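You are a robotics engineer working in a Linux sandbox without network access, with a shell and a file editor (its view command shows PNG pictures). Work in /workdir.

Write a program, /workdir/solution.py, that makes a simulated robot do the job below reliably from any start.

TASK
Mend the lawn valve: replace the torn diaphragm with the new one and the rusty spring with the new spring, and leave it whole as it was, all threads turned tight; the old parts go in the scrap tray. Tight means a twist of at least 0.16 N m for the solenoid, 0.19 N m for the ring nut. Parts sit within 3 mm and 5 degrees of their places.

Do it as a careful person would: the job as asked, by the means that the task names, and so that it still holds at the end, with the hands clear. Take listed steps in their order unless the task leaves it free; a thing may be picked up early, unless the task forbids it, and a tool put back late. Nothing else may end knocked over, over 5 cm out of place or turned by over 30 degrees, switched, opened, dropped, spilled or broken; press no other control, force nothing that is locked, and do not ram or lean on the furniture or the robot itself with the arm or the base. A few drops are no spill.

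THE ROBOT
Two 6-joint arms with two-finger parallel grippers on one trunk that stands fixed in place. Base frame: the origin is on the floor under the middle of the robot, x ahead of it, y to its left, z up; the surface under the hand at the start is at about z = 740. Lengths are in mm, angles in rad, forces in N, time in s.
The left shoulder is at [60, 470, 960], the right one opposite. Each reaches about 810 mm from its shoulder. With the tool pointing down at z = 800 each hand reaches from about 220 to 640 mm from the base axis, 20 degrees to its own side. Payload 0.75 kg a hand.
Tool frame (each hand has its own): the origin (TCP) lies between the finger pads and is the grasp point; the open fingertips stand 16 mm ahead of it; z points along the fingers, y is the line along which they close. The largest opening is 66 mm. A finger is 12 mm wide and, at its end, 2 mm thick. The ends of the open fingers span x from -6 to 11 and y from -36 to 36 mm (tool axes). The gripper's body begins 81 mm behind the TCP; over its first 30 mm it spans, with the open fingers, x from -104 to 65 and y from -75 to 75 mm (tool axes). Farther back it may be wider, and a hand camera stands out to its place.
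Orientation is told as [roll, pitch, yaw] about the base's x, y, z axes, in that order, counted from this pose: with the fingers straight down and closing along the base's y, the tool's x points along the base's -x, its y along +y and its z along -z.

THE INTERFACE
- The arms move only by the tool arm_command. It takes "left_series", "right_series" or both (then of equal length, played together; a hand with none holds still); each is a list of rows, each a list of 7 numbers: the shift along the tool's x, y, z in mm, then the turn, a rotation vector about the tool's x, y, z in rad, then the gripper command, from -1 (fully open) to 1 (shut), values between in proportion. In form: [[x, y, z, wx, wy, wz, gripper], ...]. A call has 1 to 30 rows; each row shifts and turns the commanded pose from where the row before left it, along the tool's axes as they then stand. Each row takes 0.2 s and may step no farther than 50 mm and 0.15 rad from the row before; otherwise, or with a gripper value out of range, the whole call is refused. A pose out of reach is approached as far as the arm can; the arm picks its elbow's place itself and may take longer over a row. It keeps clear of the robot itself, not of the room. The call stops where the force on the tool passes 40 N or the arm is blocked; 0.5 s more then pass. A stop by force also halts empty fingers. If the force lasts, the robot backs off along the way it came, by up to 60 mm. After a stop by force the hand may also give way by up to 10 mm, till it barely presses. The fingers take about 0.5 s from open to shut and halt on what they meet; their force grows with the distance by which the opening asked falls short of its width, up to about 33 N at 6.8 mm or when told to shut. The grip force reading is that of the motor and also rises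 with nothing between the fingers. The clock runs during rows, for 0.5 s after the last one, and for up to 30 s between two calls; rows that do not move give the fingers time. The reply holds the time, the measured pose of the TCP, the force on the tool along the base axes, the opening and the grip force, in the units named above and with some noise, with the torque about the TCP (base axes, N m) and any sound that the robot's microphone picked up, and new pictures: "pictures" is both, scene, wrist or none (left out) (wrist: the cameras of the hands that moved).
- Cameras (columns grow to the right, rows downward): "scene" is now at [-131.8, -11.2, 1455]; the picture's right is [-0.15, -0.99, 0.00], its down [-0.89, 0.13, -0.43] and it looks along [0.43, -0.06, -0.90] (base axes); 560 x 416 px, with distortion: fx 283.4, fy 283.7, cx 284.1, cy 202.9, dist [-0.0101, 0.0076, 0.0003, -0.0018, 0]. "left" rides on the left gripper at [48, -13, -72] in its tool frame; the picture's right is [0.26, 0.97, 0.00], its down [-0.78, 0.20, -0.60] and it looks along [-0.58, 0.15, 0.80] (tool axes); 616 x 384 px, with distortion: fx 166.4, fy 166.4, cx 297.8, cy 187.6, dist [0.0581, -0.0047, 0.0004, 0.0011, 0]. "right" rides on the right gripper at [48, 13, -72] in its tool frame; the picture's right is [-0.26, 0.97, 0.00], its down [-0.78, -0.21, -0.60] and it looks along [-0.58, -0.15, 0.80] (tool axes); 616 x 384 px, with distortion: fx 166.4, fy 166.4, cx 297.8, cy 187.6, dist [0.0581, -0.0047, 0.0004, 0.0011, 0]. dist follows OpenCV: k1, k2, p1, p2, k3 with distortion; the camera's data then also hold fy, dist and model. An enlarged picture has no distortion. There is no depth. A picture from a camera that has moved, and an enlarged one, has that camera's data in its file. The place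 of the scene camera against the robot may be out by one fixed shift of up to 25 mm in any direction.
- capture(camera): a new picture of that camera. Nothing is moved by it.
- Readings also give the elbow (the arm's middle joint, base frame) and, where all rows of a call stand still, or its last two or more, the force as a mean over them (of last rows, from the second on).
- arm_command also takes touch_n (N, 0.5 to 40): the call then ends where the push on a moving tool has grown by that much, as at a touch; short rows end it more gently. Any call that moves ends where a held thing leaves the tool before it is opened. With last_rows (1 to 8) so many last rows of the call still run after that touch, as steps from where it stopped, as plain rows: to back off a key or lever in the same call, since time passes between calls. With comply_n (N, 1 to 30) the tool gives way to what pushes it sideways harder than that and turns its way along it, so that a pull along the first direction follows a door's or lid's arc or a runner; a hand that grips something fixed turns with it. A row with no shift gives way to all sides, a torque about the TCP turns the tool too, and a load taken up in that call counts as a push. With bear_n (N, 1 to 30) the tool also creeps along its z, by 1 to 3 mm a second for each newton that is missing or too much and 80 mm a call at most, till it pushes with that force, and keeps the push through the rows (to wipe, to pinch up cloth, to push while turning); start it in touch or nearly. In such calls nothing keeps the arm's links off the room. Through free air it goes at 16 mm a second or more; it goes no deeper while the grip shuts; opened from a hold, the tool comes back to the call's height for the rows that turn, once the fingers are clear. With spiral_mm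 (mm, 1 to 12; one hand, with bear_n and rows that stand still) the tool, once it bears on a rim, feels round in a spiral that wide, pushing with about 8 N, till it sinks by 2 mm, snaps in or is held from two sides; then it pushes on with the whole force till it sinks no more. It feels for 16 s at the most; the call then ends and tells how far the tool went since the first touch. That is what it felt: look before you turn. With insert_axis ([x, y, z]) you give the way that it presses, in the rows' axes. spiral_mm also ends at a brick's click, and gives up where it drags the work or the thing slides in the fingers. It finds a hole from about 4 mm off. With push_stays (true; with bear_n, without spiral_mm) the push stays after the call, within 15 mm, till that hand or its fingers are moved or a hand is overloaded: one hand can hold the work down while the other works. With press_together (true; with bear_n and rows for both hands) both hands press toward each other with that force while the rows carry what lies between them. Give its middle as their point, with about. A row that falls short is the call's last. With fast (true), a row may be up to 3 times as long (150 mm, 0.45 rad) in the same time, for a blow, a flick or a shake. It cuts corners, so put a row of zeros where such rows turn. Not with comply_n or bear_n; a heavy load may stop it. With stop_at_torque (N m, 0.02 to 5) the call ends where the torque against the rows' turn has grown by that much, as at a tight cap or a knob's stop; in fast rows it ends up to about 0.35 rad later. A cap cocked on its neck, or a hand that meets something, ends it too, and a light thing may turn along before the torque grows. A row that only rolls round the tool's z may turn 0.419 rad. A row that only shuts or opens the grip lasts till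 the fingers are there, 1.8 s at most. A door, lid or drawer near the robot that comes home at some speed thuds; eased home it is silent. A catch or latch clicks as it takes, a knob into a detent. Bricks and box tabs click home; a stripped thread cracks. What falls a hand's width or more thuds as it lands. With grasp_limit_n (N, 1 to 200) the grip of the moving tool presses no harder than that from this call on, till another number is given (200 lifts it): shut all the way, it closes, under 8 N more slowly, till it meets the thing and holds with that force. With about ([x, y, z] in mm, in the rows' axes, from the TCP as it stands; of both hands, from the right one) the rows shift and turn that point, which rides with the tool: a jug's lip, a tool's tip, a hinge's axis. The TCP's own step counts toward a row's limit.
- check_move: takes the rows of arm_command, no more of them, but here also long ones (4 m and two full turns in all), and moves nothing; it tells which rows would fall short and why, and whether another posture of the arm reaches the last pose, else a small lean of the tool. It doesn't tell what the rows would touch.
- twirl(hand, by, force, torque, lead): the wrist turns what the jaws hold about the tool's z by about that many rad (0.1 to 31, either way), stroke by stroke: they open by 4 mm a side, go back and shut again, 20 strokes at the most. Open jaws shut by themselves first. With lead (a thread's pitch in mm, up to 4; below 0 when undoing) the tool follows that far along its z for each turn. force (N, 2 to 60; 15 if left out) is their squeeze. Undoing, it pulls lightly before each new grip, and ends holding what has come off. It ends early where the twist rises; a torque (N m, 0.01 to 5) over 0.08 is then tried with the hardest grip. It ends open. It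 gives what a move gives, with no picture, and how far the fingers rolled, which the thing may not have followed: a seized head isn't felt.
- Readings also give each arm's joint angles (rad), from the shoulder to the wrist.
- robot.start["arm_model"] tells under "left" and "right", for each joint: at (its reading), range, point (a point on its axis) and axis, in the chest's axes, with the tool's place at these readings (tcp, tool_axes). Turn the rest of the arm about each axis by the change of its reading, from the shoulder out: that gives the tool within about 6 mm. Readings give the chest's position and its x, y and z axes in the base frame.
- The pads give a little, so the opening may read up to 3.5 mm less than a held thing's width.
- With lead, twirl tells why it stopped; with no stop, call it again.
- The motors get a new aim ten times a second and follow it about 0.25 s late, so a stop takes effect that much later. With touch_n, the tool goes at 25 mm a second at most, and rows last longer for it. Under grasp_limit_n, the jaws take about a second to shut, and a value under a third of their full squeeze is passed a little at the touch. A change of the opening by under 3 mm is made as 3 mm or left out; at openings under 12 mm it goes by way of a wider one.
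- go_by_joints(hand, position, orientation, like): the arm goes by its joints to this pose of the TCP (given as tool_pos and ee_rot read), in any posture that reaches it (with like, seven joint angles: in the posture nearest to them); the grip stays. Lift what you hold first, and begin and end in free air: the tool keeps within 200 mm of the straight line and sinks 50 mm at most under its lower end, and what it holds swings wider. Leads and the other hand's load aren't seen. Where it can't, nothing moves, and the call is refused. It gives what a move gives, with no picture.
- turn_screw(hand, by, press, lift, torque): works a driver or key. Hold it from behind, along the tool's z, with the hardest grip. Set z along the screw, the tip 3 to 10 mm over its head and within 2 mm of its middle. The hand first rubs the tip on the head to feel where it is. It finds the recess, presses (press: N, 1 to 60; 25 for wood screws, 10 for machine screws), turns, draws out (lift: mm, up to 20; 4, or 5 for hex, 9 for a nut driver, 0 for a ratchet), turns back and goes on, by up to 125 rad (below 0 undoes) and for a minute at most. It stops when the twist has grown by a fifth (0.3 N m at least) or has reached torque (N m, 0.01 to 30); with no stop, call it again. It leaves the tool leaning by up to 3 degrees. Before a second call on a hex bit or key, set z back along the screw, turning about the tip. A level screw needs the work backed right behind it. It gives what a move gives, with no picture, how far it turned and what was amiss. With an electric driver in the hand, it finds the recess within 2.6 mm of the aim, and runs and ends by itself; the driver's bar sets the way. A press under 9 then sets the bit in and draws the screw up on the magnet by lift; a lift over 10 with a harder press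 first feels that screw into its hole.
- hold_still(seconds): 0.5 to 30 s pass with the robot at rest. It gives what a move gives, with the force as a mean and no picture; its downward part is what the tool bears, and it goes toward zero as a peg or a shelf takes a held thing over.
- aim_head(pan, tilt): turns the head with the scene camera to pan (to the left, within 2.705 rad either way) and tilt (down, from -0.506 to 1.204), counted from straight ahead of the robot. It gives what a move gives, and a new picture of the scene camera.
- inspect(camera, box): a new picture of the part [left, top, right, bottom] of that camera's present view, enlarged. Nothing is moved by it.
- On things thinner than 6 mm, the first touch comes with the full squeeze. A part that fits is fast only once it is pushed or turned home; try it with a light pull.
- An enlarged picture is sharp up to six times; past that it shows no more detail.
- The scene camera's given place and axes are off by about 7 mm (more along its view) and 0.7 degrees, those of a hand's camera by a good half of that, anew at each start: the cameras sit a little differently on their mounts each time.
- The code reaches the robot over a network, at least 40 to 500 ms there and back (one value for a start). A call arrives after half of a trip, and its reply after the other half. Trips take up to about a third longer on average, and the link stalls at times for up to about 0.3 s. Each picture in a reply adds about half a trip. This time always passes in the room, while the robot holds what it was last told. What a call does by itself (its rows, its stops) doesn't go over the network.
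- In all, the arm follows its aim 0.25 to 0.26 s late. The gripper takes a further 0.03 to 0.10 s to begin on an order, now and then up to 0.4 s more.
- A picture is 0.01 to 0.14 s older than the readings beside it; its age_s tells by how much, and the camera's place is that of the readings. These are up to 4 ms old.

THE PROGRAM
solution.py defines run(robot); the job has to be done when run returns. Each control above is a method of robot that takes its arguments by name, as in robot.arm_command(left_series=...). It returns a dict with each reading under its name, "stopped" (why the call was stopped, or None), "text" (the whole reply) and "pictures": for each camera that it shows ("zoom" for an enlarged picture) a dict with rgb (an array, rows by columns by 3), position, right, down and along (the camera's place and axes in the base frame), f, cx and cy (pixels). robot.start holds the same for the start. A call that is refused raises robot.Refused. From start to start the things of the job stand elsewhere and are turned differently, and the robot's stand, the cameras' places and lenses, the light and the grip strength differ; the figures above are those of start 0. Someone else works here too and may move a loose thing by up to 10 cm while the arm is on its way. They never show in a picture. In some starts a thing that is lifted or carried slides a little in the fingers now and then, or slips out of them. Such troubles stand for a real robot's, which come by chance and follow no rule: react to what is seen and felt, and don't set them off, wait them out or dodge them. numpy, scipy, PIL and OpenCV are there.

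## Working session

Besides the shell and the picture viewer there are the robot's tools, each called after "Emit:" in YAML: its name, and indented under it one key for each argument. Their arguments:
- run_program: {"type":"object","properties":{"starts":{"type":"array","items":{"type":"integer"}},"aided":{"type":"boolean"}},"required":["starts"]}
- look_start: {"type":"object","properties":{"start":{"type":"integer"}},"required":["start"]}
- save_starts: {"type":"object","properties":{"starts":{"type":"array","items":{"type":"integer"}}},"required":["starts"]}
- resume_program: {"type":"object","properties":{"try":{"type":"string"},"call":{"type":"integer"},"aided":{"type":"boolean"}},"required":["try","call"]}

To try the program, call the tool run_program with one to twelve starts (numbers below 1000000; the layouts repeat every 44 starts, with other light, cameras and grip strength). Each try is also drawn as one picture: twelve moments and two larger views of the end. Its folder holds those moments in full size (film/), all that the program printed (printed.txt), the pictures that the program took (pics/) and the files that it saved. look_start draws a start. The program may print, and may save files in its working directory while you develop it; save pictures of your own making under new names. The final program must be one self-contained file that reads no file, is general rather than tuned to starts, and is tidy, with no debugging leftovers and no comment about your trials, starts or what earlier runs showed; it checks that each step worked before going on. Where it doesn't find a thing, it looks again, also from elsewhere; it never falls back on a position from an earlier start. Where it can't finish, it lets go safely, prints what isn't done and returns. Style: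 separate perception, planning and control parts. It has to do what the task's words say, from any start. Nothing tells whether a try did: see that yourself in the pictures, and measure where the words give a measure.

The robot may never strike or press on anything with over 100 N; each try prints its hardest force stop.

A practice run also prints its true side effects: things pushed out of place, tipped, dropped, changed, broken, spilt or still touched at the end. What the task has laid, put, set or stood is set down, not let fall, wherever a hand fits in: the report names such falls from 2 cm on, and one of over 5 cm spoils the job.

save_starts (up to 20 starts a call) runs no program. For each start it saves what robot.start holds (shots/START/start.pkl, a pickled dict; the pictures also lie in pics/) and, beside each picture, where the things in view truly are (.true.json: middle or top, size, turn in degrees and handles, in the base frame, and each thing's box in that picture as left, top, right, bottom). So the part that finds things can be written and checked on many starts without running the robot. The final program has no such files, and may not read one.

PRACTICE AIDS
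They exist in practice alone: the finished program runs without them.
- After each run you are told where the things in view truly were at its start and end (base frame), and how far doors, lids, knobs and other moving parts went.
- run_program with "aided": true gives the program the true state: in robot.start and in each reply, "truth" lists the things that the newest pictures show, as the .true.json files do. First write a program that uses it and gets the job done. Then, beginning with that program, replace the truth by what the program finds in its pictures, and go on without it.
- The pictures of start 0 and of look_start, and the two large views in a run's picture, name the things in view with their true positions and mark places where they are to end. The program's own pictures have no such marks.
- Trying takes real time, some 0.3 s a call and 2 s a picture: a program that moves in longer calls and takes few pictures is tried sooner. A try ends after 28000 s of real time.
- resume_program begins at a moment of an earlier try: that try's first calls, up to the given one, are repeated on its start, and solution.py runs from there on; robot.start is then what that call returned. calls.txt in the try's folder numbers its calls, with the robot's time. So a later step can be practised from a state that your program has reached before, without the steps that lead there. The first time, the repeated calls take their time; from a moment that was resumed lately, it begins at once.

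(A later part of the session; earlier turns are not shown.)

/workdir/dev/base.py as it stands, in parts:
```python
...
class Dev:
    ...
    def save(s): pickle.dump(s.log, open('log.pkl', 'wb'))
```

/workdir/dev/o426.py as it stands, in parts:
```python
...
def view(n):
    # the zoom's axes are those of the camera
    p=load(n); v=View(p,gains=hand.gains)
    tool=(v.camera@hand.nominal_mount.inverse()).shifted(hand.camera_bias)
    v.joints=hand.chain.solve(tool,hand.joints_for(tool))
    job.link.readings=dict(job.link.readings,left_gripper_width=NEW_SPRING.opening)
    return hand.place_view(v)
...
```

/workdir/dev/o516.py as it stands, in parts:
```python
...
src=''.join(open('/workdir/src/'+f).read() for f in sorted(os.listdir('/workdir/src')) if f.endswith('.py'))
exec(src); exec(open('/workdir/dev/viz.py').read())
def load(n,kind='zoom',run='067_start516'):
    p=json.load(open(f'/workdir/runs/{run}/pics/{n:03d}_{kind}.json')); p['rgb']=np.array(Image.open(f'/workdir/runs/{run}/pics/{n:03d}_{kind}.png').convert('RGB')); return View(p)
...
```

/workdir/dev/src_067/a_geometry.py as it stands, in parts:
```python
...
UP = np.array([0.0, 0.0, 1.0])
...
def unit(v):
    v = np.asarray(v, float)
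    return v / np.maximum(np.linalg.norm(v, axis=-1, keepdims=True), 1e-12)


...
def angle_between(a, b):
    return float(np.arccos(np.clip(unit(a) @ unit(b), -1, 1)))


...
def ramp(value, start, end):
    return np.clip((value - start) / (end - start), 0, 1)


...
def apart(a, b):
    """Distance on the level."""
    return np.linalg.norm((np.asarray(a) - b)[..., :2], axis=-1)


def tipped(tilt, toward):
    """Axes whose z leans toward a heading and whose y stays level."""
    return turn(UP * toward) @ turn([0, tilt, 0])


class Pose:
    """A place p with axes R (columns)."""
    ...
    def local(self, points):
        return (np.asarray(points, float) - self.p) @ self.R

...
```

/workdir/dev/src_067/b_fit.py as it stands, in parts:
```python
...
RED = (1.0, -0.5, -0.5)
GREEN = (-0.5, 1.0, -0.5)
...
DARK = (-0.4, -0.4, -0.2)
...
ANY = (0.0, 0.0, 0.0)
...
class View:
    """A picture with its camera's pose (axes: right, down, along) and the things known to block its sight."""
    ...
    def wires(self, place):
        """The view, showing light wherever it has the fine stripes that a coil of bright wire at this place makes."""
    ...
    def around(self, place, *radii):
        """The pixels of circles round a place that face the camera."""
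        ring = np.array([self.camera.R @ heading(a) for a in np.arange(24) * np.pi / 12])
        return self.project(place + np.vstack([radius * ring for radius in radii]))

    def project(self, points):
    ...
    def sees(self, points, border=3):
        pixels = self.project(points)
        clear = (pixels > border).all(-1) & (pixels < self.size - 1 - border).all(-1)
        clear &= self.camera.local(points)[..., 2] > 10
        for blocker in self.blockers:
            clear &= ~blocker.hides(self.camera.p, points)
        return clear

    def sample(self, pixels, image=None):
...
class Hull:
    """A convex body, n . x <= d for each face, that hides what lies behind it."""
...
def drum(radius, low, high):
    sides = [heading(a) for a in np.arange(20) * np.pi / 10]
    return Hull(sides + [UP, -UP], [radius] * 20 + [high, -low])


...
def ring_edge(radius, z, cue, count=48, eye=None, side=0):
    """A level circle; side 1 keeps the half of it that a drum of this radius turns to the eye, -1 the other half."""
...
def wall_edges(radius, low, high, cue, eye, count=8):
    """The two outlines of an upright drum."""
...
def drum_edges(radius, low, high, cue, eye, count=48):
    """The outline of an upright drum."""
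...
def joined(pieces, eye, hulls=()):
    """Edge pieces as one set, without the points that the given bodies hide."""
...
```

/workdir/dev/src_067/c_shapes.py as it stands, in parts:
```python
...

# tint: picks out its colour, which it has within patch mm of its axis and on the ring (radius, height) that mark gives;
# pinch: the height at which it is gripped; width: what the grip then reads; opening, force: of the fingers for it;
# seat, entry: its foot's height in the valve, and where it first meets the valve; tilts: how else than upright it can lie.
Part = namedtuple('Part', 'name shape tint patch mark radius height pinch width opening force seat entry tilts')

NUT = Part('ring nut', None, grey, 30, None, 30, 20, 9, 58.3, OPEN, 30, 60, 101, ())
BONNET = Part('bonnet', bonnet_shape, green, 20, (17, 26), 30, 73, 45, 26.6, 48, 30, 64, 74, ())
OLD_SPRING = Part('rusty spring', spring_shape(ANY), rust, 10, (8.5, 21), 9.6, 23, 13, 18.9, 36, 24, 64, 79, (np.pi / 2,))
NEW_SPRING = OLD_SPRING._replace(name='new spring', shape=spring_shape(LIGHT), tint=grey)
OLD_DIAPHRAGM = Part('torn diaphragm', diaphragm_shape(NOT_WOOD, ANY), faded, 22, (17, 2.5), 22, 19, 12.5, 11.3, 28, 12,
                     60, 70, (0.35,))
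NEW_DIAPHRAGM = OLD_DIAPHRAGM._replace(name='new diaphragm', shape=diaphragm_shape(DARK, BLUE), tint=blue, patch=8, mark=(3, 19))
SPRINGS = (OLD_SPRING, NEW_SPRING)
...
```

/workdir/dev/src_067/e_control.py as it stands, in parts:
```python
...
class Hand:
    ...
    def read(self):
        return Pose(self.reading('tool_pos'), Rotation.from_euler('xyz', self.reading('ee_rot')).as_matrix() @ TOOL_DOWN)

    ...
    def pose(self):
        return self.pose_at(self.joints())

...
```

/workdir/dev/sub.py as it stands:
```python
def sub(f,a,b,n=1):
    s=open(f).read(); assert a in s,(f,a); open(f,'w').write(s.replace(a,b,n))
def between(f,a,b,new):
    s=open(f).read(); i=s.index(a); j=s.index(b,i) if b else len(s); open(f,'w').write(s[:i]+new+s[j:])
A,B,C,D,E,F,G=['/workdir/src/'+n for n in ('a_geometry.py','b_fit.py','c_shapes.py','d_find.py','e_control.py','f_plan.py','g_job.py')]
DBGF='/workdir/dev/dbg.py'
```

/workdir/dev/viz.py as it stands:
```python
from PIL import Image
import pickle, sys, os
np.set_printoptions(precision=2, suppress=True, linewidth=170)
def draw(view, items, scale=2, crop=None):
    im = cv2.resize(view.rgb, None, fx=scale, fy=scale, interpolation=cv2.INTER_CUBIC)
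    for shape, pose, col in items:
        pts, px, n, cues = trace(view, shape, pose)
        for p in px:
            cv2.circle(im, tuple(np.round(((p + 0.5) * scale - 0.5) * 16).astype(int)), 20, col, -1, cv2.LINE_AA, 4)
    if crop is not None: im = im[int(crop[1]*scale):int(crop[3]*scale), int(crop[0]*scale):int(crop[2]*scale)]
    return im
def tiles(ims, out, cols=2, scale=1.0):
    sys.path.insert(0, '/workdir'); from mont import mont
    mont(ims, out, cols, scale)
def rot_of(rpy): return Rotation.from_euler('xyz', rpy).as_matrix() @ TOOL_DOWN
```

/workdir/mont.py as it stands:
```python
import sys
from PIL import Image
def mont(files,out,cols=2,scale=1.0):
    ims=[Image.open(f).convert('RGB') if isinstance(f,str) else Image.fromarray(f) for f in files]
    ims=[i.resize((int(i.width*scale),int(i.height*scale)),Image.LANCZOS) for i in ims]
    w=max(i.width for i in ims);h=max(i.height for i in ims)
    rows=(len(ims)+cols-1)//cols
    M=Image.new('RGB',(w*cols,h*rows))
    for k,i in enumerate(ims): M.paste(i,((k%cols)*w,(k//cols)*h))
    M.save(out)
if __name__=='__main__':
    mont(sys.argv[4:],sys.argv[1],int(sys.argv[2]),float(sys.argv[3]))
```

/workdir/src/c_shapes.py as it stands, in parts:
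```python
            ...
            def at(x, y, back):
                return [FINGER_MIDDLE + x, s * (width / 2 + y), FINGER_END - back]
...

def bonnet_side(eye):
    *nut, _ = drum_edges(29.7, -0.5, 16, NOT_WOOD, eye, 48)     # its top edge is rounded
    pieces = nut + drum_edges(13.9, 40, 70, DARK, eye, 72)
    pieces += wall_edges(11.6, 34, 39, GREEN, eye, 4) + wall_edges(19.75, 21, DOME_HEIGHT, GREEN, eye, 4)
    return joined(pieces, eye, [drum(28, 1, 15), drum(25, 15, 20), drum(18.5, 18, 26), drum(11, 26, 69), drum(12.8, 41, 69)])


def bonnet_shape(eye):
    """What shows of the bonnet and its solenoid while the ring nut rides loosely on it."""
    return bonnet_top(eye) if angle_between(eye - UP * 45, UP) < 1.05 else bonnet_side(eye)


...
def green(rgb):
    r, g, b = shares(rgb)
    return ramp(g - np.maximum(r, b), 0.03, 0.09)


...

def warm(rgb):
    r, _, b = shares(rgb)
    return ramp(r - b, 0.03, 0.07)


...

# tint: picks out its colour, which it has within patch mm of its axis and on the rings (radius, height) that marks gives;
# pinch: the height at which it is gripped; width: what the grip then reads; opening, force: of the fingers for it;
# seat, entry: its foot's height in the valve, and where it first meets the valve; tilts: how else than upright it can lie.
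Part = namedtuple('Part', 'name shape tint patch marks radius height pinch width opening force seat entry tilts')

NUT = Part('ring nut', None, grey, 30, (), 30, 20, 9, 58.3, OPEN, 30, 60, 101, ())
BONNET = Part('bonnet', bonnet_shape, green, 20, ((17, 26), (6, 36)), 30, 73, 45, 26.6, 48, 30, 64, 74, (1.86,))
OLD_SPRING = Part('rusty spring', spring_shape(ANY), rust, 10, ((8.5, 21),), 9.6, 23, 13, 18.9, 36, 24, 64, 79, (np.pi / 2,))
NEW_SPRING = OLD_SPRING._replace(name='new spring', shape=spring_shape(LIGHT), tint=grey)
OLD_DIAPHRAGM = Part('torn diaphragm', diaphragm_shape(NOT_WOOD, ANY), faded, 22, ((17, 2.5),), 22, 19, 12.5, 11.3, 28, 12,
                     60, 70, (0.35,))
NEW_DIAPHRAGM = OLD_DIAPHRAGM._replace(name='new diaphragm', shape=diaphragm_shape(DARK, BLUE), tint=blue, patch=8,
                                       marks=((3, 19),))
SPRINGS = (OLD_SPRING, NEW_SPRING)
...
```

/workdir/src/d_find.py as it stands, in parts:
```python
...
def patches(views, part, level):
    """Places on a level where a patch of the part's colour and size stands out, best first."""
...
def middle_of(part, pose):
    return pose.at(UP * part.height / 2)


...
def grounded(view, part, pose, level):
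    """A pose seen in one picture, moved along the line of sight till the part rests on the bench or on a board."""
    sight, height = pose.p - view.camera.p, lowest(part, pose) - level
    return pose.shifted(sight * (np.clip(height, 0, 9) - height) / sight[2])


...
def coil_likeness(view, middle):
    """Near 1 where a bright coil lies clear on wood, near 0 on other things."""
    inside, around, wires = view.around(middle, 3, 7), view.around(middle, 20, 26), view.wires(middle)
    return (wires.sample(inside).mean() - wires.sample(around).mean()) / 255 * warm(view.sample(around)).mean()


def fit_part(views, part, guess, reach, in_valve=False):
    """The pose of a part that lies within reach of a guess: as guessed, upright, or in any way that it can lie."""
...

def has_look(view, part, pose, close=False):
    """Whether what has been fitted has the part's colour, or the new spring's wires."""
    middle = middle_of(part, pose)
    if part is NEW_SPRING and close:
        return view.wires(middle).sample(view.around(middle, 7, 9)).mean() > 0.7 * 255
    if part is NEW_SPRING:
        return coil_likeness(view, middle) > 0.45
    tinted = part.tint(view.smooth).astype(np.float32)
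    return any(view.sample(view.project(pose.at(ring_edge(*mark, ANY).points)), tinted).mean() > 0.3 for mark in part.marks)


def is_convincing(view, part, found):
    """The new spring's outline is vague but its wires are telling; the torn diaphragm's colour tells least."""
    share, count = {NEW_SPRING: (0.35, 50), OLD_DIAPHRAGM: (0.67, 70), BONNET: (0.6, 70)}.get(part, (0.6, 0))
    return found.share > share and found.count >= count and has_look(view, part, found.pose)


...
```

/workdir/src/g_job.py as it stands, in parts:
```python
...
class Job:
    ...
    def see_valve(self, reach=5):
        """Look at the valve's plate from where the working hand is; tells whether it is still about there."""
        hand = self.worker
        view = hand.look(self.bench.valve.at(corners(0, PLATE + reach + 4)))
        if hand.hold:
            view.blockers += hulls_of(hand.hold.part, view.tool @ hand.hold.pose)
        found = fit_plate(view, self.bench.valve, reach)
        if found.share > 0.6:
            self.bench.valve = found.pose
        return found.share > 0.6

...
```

```bash
cd /workdir
for s in 516 616 617 626 621 645 653; do echo == $s; grep -v plug runs/068_start$s/log.txt | sed -n '/TOPPLE az/,$p' | grep -v "^\[.*\] *plate" | cut -c1-200 | head -9; done
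```

```text
== 516
[ 129  153] TOPPLE az 86 (to arm 119) [433.9 228.4 807.1]
[ 136  163] TOPPLED T[429, 169, 764] y-5.0 t94 T[432, 201, 762] y-5.0 t94 T[433, 205, 768] y-180.0 t123
[ 136  163] === stash lying at call 136
[ 136  163] #### step 3 take off the ring nut and the bonnet
[ 136  163] > lookouts 
[ 141  170] fit_part bonnet 1 [438.6 170.7 776.8] d [ 6.6 10.7 -2.5] tilt [-104.8   -1.2] share 0.61 132 T[429, 169, 764] y-5.0 t94
[ 141  170] > pick bonnet left
[ 142  170]  grasp left (array([438.4, 188. , 780.9]), 'tilt', array([-44.7,  -0.5]), 'roll 2.2') cost 4.09 1 checks
[ 147  175]  fit_part bonnet 2 [437.7 156.  773.7] d [ -0.9 -14.6  -2.9] tilt [-105.2  -24.9] share 0.28 283 T[429, 169, 764] y-5.0 t94
== 616
[ 139  167] TOPPLE az 223 (to arm -106) [505.2 206.9 807.9]
[ 148  184] TOPPLED T[558, 266, 764] y137.0 t103 T[535, 244, 757] y137.0 t103 T[554, 263, 769] y-47.0 t90
[ 148  184] === stash lying at call 148
[ 148  184] #### step 3 take off the ring nut and the bonnet
[ 148  184] > lookouts 
[ 153  191] fit_part bonnet 1 [545.3 259.8 760.9] d [ -6.7  -6.2 -18.9] tilt [ 77.8 -77.5] share 0.71 128 T[558, 266, 764] y137.0 t103
[ 153  191] > pick bonnet left
[ 154  191]  grasp left (array([532.4, 248.1, 776.1]), 'tilt', array([ 14., -14.]), 'roll -1.9') cost 6.57 1 checks
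[ 159  196]  fit_part bonnet 2 [546.1 254.8 770.1] d [ 4.1 -2.9  0.8] tilt [ 75.9 -76.3] share 0.52 263 T[558, 266, 764] y137.0 t103
== 617
[ 176  193] TOPPLE az 253 (to arm -106) [613.  457.3 803.4]
[ 183  204] TOPPLED T[645, 521, 766] y-18.0 t104 T[633, 491, 757] y-18.0 t104 T[649, 532, 770] y162.0 t104
[ 183  204] === stash lying at call 183
[ 183  204] #### step 3 take off the ring nut and the bonnet
[ 183  204] > lookouts 
[ 188  210] fit_part bonnet 1 [638.5 507.3 755.8] d [ -5.5 -10.7 -21.9] tilt [108.1 -35.1] share 0.70 131 T[645, 521, 766] y-18.0 t104
[ 188  210] > pick bonnet left
[ 189  210]  grasp left (array([629.9, 489.5, 775. ]), 'tilt', array([22.5, -7.3]), 'roll -1.9') cost 6.64 1 checks
[ 194  216]  fit_part bonnet 2 [639.1 505.3 762.2] d [ 4.9  2.5 -6.9] tilt [ 97.9 -35.4] share 0.66 266 T[645, 521, 766] y-18.0 t104
== 626
[ 115  175] TOPPLE az -29 (to arm -41) [ 418.1 -392.5  803.2]
[ 123  194] TOPPLED T[380, -368, 764] y62.0 t103 T[408, -384, 757] y62.0 t103 T[385, -371, 769] y-120.0 t90
[ 123  194] === stash lying at call 123
[ 123  194] #### step 3 take off the ring nut and the bonnet
[ 123  194] > lookouts 
[ 128  203] fit_part bonnet 1 [ 395.9 -376.4  759.2] d [ 25.9 -14.4 -16.5] tilt [61.3 96.2] share 0.64 124 T[380, -368, 764] y62.0 t103
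[ 128  203] > pick bonnet right
[ 129  203]  grasp right (array([ 407.9, -385. ,  773.1]), 'tilt', array([12.9, 20.3]), 'roll -0.8') cost 6.52 1 checks
[ 134  213]  fit_part bonnet 2 [ 394.1 -377.   763.4] d [-1.9  0.4 -3.9] tilt [58.2 89.8] share 0.48 264 T[380, -368, 764] y62.0 t103
== 621
[ 130  162] TOPPLE az 153 (to arm 142) [542.6 566.9 807.5]
[ 138  177] TOPPLED T[569, 528, 764] y-120.0 t103 T[541, 543, 757] y-120.0 t103 T[564, 530, 769] y65.0 t90
[ 138  177] === stash lying at call 138
[ 138  177] #### step 3 take off the ring nut and the bonnet
[ 138  177] > lookouts 
[ 143  184] fit_part bonnet 1 [553.  533.5 758.7] d [ -9.    5.5 -20.9] tilt [-57.7 -94. ] share 0.64 129 T[569, 528, 764] y-120.0 t103
[ 143  184] > pick bonnet left
[ 144  184]  grasp left (array([537.9, 541.7, 776. ]), 'tilt', array([-10.6, -17.3]), 'roll 2.4') cost 5.43 1 checks
[ 149  190]  fit_part bonnet 2 [558.4 540.4 766.9] d [ 8.8  5.8 -2.4] tilt [-58.  -95.3] share 0.45 239 T[569, 528, 764] y-120.0 t103
== 645
[ 198  233] TOPPLE az 289 (to arm -74) [435.9 489.8 803.5]
[ 205  245] TOPPLED T[399, 542, 764] y23.0 t103 T[413, 513, 757] y23.0 t103 T[401, 536, 769] y-157.0 t90
[ 205  245] === stash lying at call 205
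[ 205  245] #### step 3 take off the ring nut and the bonnet
[ 205  245] > lookouts 
[ 210  253] fit_part bonnet 1 [523.  621.2 768. ] d [ 5.  25.2 -8. ] tilt [  4.4 102.9] share 0.23 35 T[399, 542, 764] y23.0 t103
[ 211  253] fit_part bonnet 1 [526.1 420.8 773. ] d [ 8.1  2.8 -3. ] tilt [-97.5  11.7] share 0.55 64 T[399, 542, 764] y23.0 t103
[ 212  253] fit_part bonnet 1 [410.6 540.1 761. ] d [  6.6 -21.9 -15.1] tilt [100.   33.4] share 0.33 128 T[399, 542, 764] y23.0 t103
[ 215  257] fit_part bonnet 1 [413.  531.7 762. ] d [  5.   -6.3 -14.1] tilt [106.8  33.6] share 0.59 128 T[399, 542, 764] y23.0 t103
== 653
[ 181  194] TOPPLE az 77 (to arm 106) [532.8 206.3 806.5]
[ 189  208] TOPPLED T[509, 144, 764] y164.0 t103 T[516, 176, 757] y164.0 t103 T[511, 150, 769] y-13.0 t90
[ 189  208] === stash lying at call 189
[ 189  208] #### step 3 take off the ring nut and the bonnet
[ 189  208] > lookouts 
[ 194  215] fit_part bonnet 1 [552.5 110.  759.8] d [-25.5  -0.  -18.9] tilt [-58.  -79.9] share 0.18 105 T[509, 144, 764] y164.0 t103
[ 195  215] fit_part bonnet 1 [503.9 155.1 749.9] d [ -0.1  25.1 -28.8] tilt [-17.1 110.9] share 0.32 123 T[509, 144, 764] y164.0 t103
[ 196  215] fit_part bonnet 1 [687.7 248.7 770.6] d [ 19.7 -15.3  -8.1] tilt [ -2.4 109.8] share 0.52 44 T[509, 144, 764] y164.0 t103
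[ 199  218] fit_part bonnet 1 [515.3 158.8 783.7] d [11.3 24.8  5. ] tilt [-88.   50.8] share 0.34 128 T[509, 144, 764] y164.0 t103
```

```bash
cd /workdir && fs=""; for s in 516 616 617 626 621 645 653; do f=$(ls runs/068_start$s/z_*_bonnet0.jpg | grep -v "held\|seated" | head -1); fs="$fs $f"; done; f=$(ls runs/068_start617/z_*held_bonnet0.jpg | tail -2); python3 mont.py view/o516.png 3 0.7 $fs $f
```

```text
(no output)
```

View /workdir/view/o516.png

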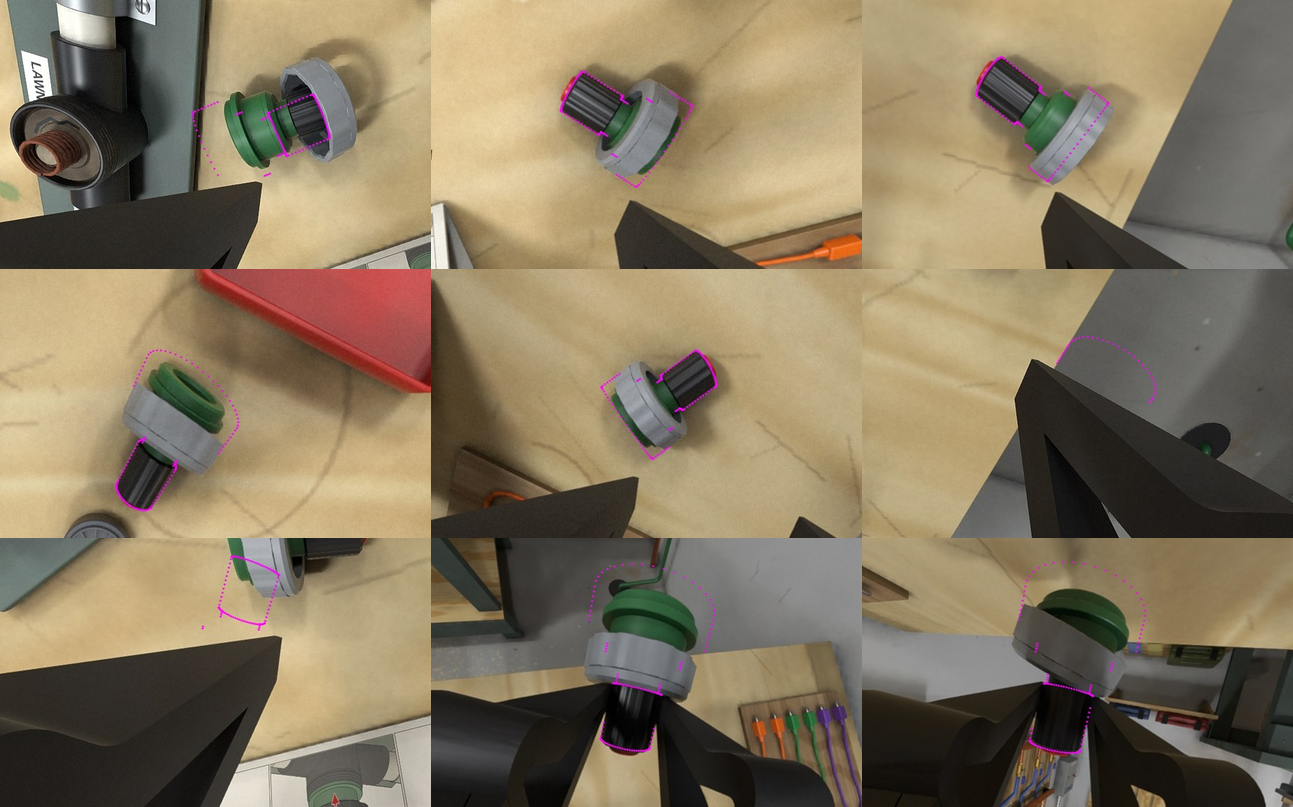

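```bash
cd /workdir && cat > /tmp/ed.py <<'EOF'
exec(open('/workdir/dev/sub.py').read())
between(C,'def bonnet_side(eye):','def bonnet_shape(eye):','''def bonnet_side(eye):
    """The solenoid alone: once the bonnet has fallen over, the nut may have slid anywhere along the rest."""
    pieces = drum_edges(13.9, 40, 70, DARK, eye, 72) + wall_edges(11.6, 36, 39, GREEN, eye, 4)
    return joined(pieces + [ring_edge(7, 72.5, RED, 36)._replace(outward=np.tile(UP, (36, 1)))][:0] + drum_edges(8.4, 70, 73, RED, eye, 48), eye, [drum(11, 26, 69), drum(12.8, 41, 69.5)])


''')
sub(C,"30, 64, 74, (1.86,))","30, 64, 74, (1.82,))")
EOF
python3 /tmp/ed.py && cat > dev/obon.py <<'EOF'
import sys, re, glob, pickle, numpy as np, os, time
from PIL import Image
from multiprocessing import Pool
src=''.join(open('/workdir/src/'+f).read() for f in sorted(os.listdir('/workdir/src')) if f.endswith('.py'))
exec(src); exec(open('/workdir/dev/viz.py').read())
def loadv(f):
    d=pickle.load(open(f,'rb')); K=d['K']
    v=View(dict(rgb=cv2.imdecode(d['rgb'],1),f=K[0,0],fy=K[1,1],cx=K[0,2],cy=K[1,2],dist=d['dist']),Pose(*d['cam']))
    v.blockers=[Hull(*b) for b in d['blockers']]; return v
def truth(run):
    L=open(run+'/log.txt').read(); m=re.search(r'\[ *(\d+).*TOPPLED T(\[.*?\]).*?T(\[.*?\]).*?T(\[.*?\])',L)
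    b,s,n=[np.array(eval(m.group(k)),float) for k in (2,3,4)]; ax=unit(s-b)
    g=re.search(r'\[ *(\d+)[^\n]*gripped',L[m.end():]); last=int(g.group(1)) if g else 9999
    return int(m.group(1)),last,Pose(b-19*ax,tipped(angle_between(ax,UP),np.arctan2(ax[1],ax[0])))
def one(a):
    f,T=a; v=loadv(f); P=patches([v],BONNET,740)
    if not P: return None
    g=Pose(P[0]); r=fit_part([v],BONNET,g,REACH); pose=grounded(v,BONNET,r.pose,740); ok=is_convincing(v,BONNET,r)
    near=apart(g.p,T.at(UP*20))<55; err=np.degrees(angle_between(pose.axis,T.axis)); off=apart(pose.at(UP*50),T.at(UP*50))
    right=err<25 and off<30
    return f,near,right,ok,r.share,r.count,err,off,np.degrees(angle_between(T.local(v.camera.p)-UP*45,UP)),bool(v.sees(T.at(UP*np.array([[40],[73]]))).all()),(r.pose.p,r.pose.R)
REACH=29
if __name__=='__main__':
    jobs=[]
    for s in (616,617,626,621,645,653):
        run=f'/workdir/runs/068_start{s}'; a,b,T=truth(run)
        fs=[f for f in sorted(glob.glob(run+'/z_*_bonnet?.pkl')) if 'held' not in f and 'seated' not in f and a<int(os.path.basename(f)[2:6])<b]
        jobs+=[(f,T) for f in fs[:110]]
    R=[r for r in Pool(os.cpu_count()).map(one,jobs) if r]
    vis=[r for r in R if r[1] and r[9]]
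    print(len(R),'views; visible',len(vis),'right',sum(r[2] for r in vis),'right&ok',sum(r[2] and r[3] for r in vis),'wrong&ok',sum(r[3] and not r[2] for r in R))
    print('share right',np.percentile([r[4] for r in vis if r[2]],[0,10,50,90]),'count',np.percentile([r[5] for r in vis if r[2]],[0,10,50,90]),'err',np.percentile([r[6] for r in vis if r[2]],[50,90,100]))
    print('share wrong',np.percentile([r[4] for r in R if not r[2]],[50,90,99,100]))
    bad=[r for r in R if r[3] and not r[2]][:8]+[r for r in vis if not(r[2] and r[3])][::max(1,len([r for r in vis if not(r[2] and r[3])])//8)][:8]
    os.system('rm -f /tmp/q*.png')
    for k,r in enumerate(bad):
        print(k,r[0][-36:],'right',r[2],'ok',r[3],'share %.2f n %d err %.0f off %.0f view %.0f'%r[4:9])
        Image.fromarray(draw(loadv(r[0]),[(bonnet_shape,Pose(*r[10]),(255,0,255))],1).clip(0,255).astype(np.uint8)).save(f'/tmp/q{k:02d}.png')
    os.system('cd /workdir; python3 mont.py view/o516.png 4 0.55 /tmp/q*.png')
EOF
nproc; time OMP_NUM_THREADS=1 python3 dev/obon.py
```

```text
2
447 views; visible 128 right 92 right&ok 46 wrong&ok 6
share right [0.46 0.55 0.64 0.72] count [ 40.   82.  105.5 166. ] err [ 7.25 11.33 19.44]
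share wrong [0.43 0.62 0.79 0.89]
0 runs/068_start617/z_0200_bonnet0.pkl right False ok True share 0.62 n 81 err 104 off 52 view 59
1 runs/068_start626/z_0241_bonnet0.pkl right False ok True share 0.64 n 83 err 45 off 48 view 139
2 runs/068_start626/z_0379_bonnet0.pkl right False ok True share 0.63 n 83 err 44 off 48 view 139
3 runs/068_start621/z_0424_bonnet0.pkl right False ok True share 0.82 n 82 err 29 off 20 view 97
4 runs/068_start653/z_0262_bonnet0.pkl right False ok True share 0.72 n 104 err 58 off 178 view 115
5 runs/068_start653/z_0322_bonnet0.pkl right False ok True share 0.72 n 104 err 58 off 179 view 115
6 runs/068_start617/z_0200_bonnet0.pkl right False ok True share 0.62 n 81 err 104 off 52 view 59
7 runs/068_start626/z_0241_bonnet0.pkl right False ok True share 0.64 n 83 err 45 off 48 view 139
8 runs/068_start626/z_0316_bonnet0.pkl right False ok False share 0.58 n 104 err 44 off 40 view 139
9 runs/068_start621/z_0265_bonnet0.pkl right False ok False share 0.81 n 69 err 30 off 20 view 97
10 runs/068_start645/z_0253_bonnet0.pkl right True ok False share 0.71 n 82 err 9 off 5 view 118
11 runs/068_start645/z_0398_bonnet0.pkl right True ok False share 0.63 n 97 err 8 off 5 view 111
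12 runs/068_start645/z_0518_bonnet0.pkl right True ok False share 0.61 n 97 err 8 off 5 view 111
13 runs/068_start653/z_0284_bonnet1.pkl right True ok False share 0.54 n 156 err 1 off 13 view 67
real	2m38.425s
user	4m26.217s
sys	0m9.032s
```

View /workdir/view/o516.png

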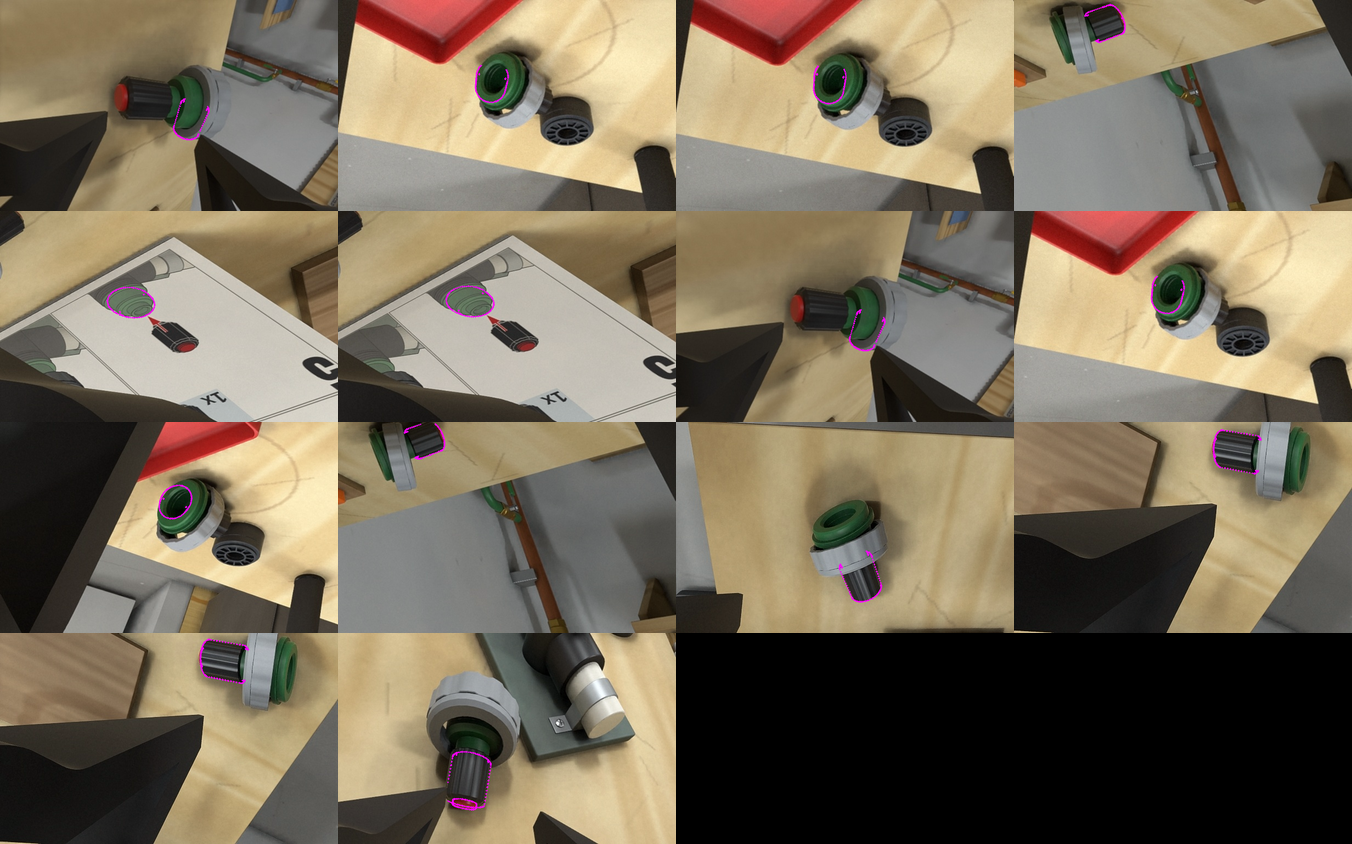

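```bash
cd /workdir && cat > /tmp/ed.py <<'EOF'
exec(open('/workdir/dev/sub.py').read())
between(C,'def bonnet_side(eye):','def bonnet_shape(eye):','''def bonnet_side(eye):
    """The solenoid alone: once the bonnet has fallen over, the nut may have slid anywhere along the rest."""
    *_, foot, top = drum_edges(12.6, 39.5, 70.3, DARK, eye, 48)
    return joined(wall_edges(13.7, 42, 67, DARK, eye, 22) + [foot, top], eye, [drum(11, 26, 69)])


''')
sub(C,"that marks gives;","that mark gives;"); sub(C,"on the rings (radius","on the ring (radius")
sub(C,"tint patch marks radius","tint patch mark radius")
sub(C,"grey, 30, (), 30,","grey, 30, None, 30,")
sub(C,"green, 20, ((17, 26), (6, 36)),","green, 20, (17, 26),")
sub(C,"rust, 10, ((8.5, 21),),","rust, 10, (8.5, 21),")
sub(C,"faded, 22, ((17, 2.5),),","faded, 22, (17, 2.5),")
sub(C,"tint=blue, patch=8,\n                                       marks=((3, 19),))","tint=blue, patch=8, mark=(3, 19))")
sub(C,"def warm(rgb):",'''def black(rgb):
    return ramp(rgb.mean(-1), 130, 90) * (1 - green(rgb))


def warm(rgb):''')
between(D,'def has_look(','def is_convincing','''def tinted(view, pose, tint, radius, height):
    """The share of a ring round a part's axis that shows a tint."""
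    pixels = view.project(pose.at(ring_edge(radius, height, ANY).points))
    return tint(view.sample(pixels)).mean()


def has_look(view, part, pose, close=False):
    """Whether what has been fitted has the part's colours, or the new spring's wires."""
    middle = middle_of(part, pose)
    if part is NEW_SPRING and close:
        return view.wires(middle).sample(view.around(middle, 7, 9)).mean() > 0.7 * 255
    if part is NEW_SPRING:
        return coil_likeness(view, middle) > 0.45
    if part is BONNET:     # the nut hides its dome, its neck or its foot, but never all three
        return (tinted(view, pose, black, 11, 57) > 0.6
                and any(tinted(view, pose, green, *ring) > 0.3 for ring in (part.mark, (6, 36), (12, 2))))
    return tinted(view, pose, part.tint, *part.mark) > 0.3


''')
sub(D,"    return tint(view.sample(pixels)).mean()","    return view.sample(pixels, tint(view.smooth).astype(np.float32)).mean()")
sub(D,"BONNET: (0.6, 70)}","BONNET: (0.6, 60)}")
EOF
python3 /tmp/ed.py && sed -i 's/fs\[:110\]/fs[:110:2]/' dev/obon.py && time OMP_NUM_THREADS=1 python3 dev/obon.py
```

```text
224 views; visible 65 right 40 right&ok 35 wrong&ok 2
share right [0.57 0.63 0.84 0.91] count [29. 74. 75. 92.] err [ 6.54  9.25 14.56]
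share wrong [0.54 0.81 0.93 1.  ]
0 runs/068_start621/z_0313_bonnet1.pkl right False ok True share 0.73 n 74 err 98 off 36 view 79
1 runs/068_start645/z_0330_bonnet0.pkl right False ok True share 0.61 n 74 err 143 off 29 view 64
2 runs/068_start626/z_0158_bonnet0.pkl right False ok False share 0.65 n 75 err 73 off 48 view 144
3 runs/068_start626/z_0241_bonnet0.pkl right False ok False share 0.81 n 75 err 49 off 52 view 139
4 runs/068_start626/z_0317_bonnet0.pkl right False ok False share 0.49 n 75 err 36 off 25 view 139
5 runs/068_start621/z_0313_bonnet1.pkl right False ok True share 0.73 n 74 err 98 off 36 view 79
6 runs/068_start645/z_0237_bonnet1.pkl right False ok False share 0.48 n 75 err 153 off 4 view 78
7 runs/068_start645/z_0330_bonnet0.pkl right False ok True share 0.61 n 74 err 143 off 29 view 64
8 runs/068_start645/z_0451_bonnet1.pkl right False ok False share 0.49 n 75 err 95 off 17 view 78
9 runs/068_start653/z_0220_bonnet0.pkl right False ok False share 0.53 n 68 err 67 off 55 view 57
real	1m3.430s
user	1m50.616s
sys	0m3.916s
```

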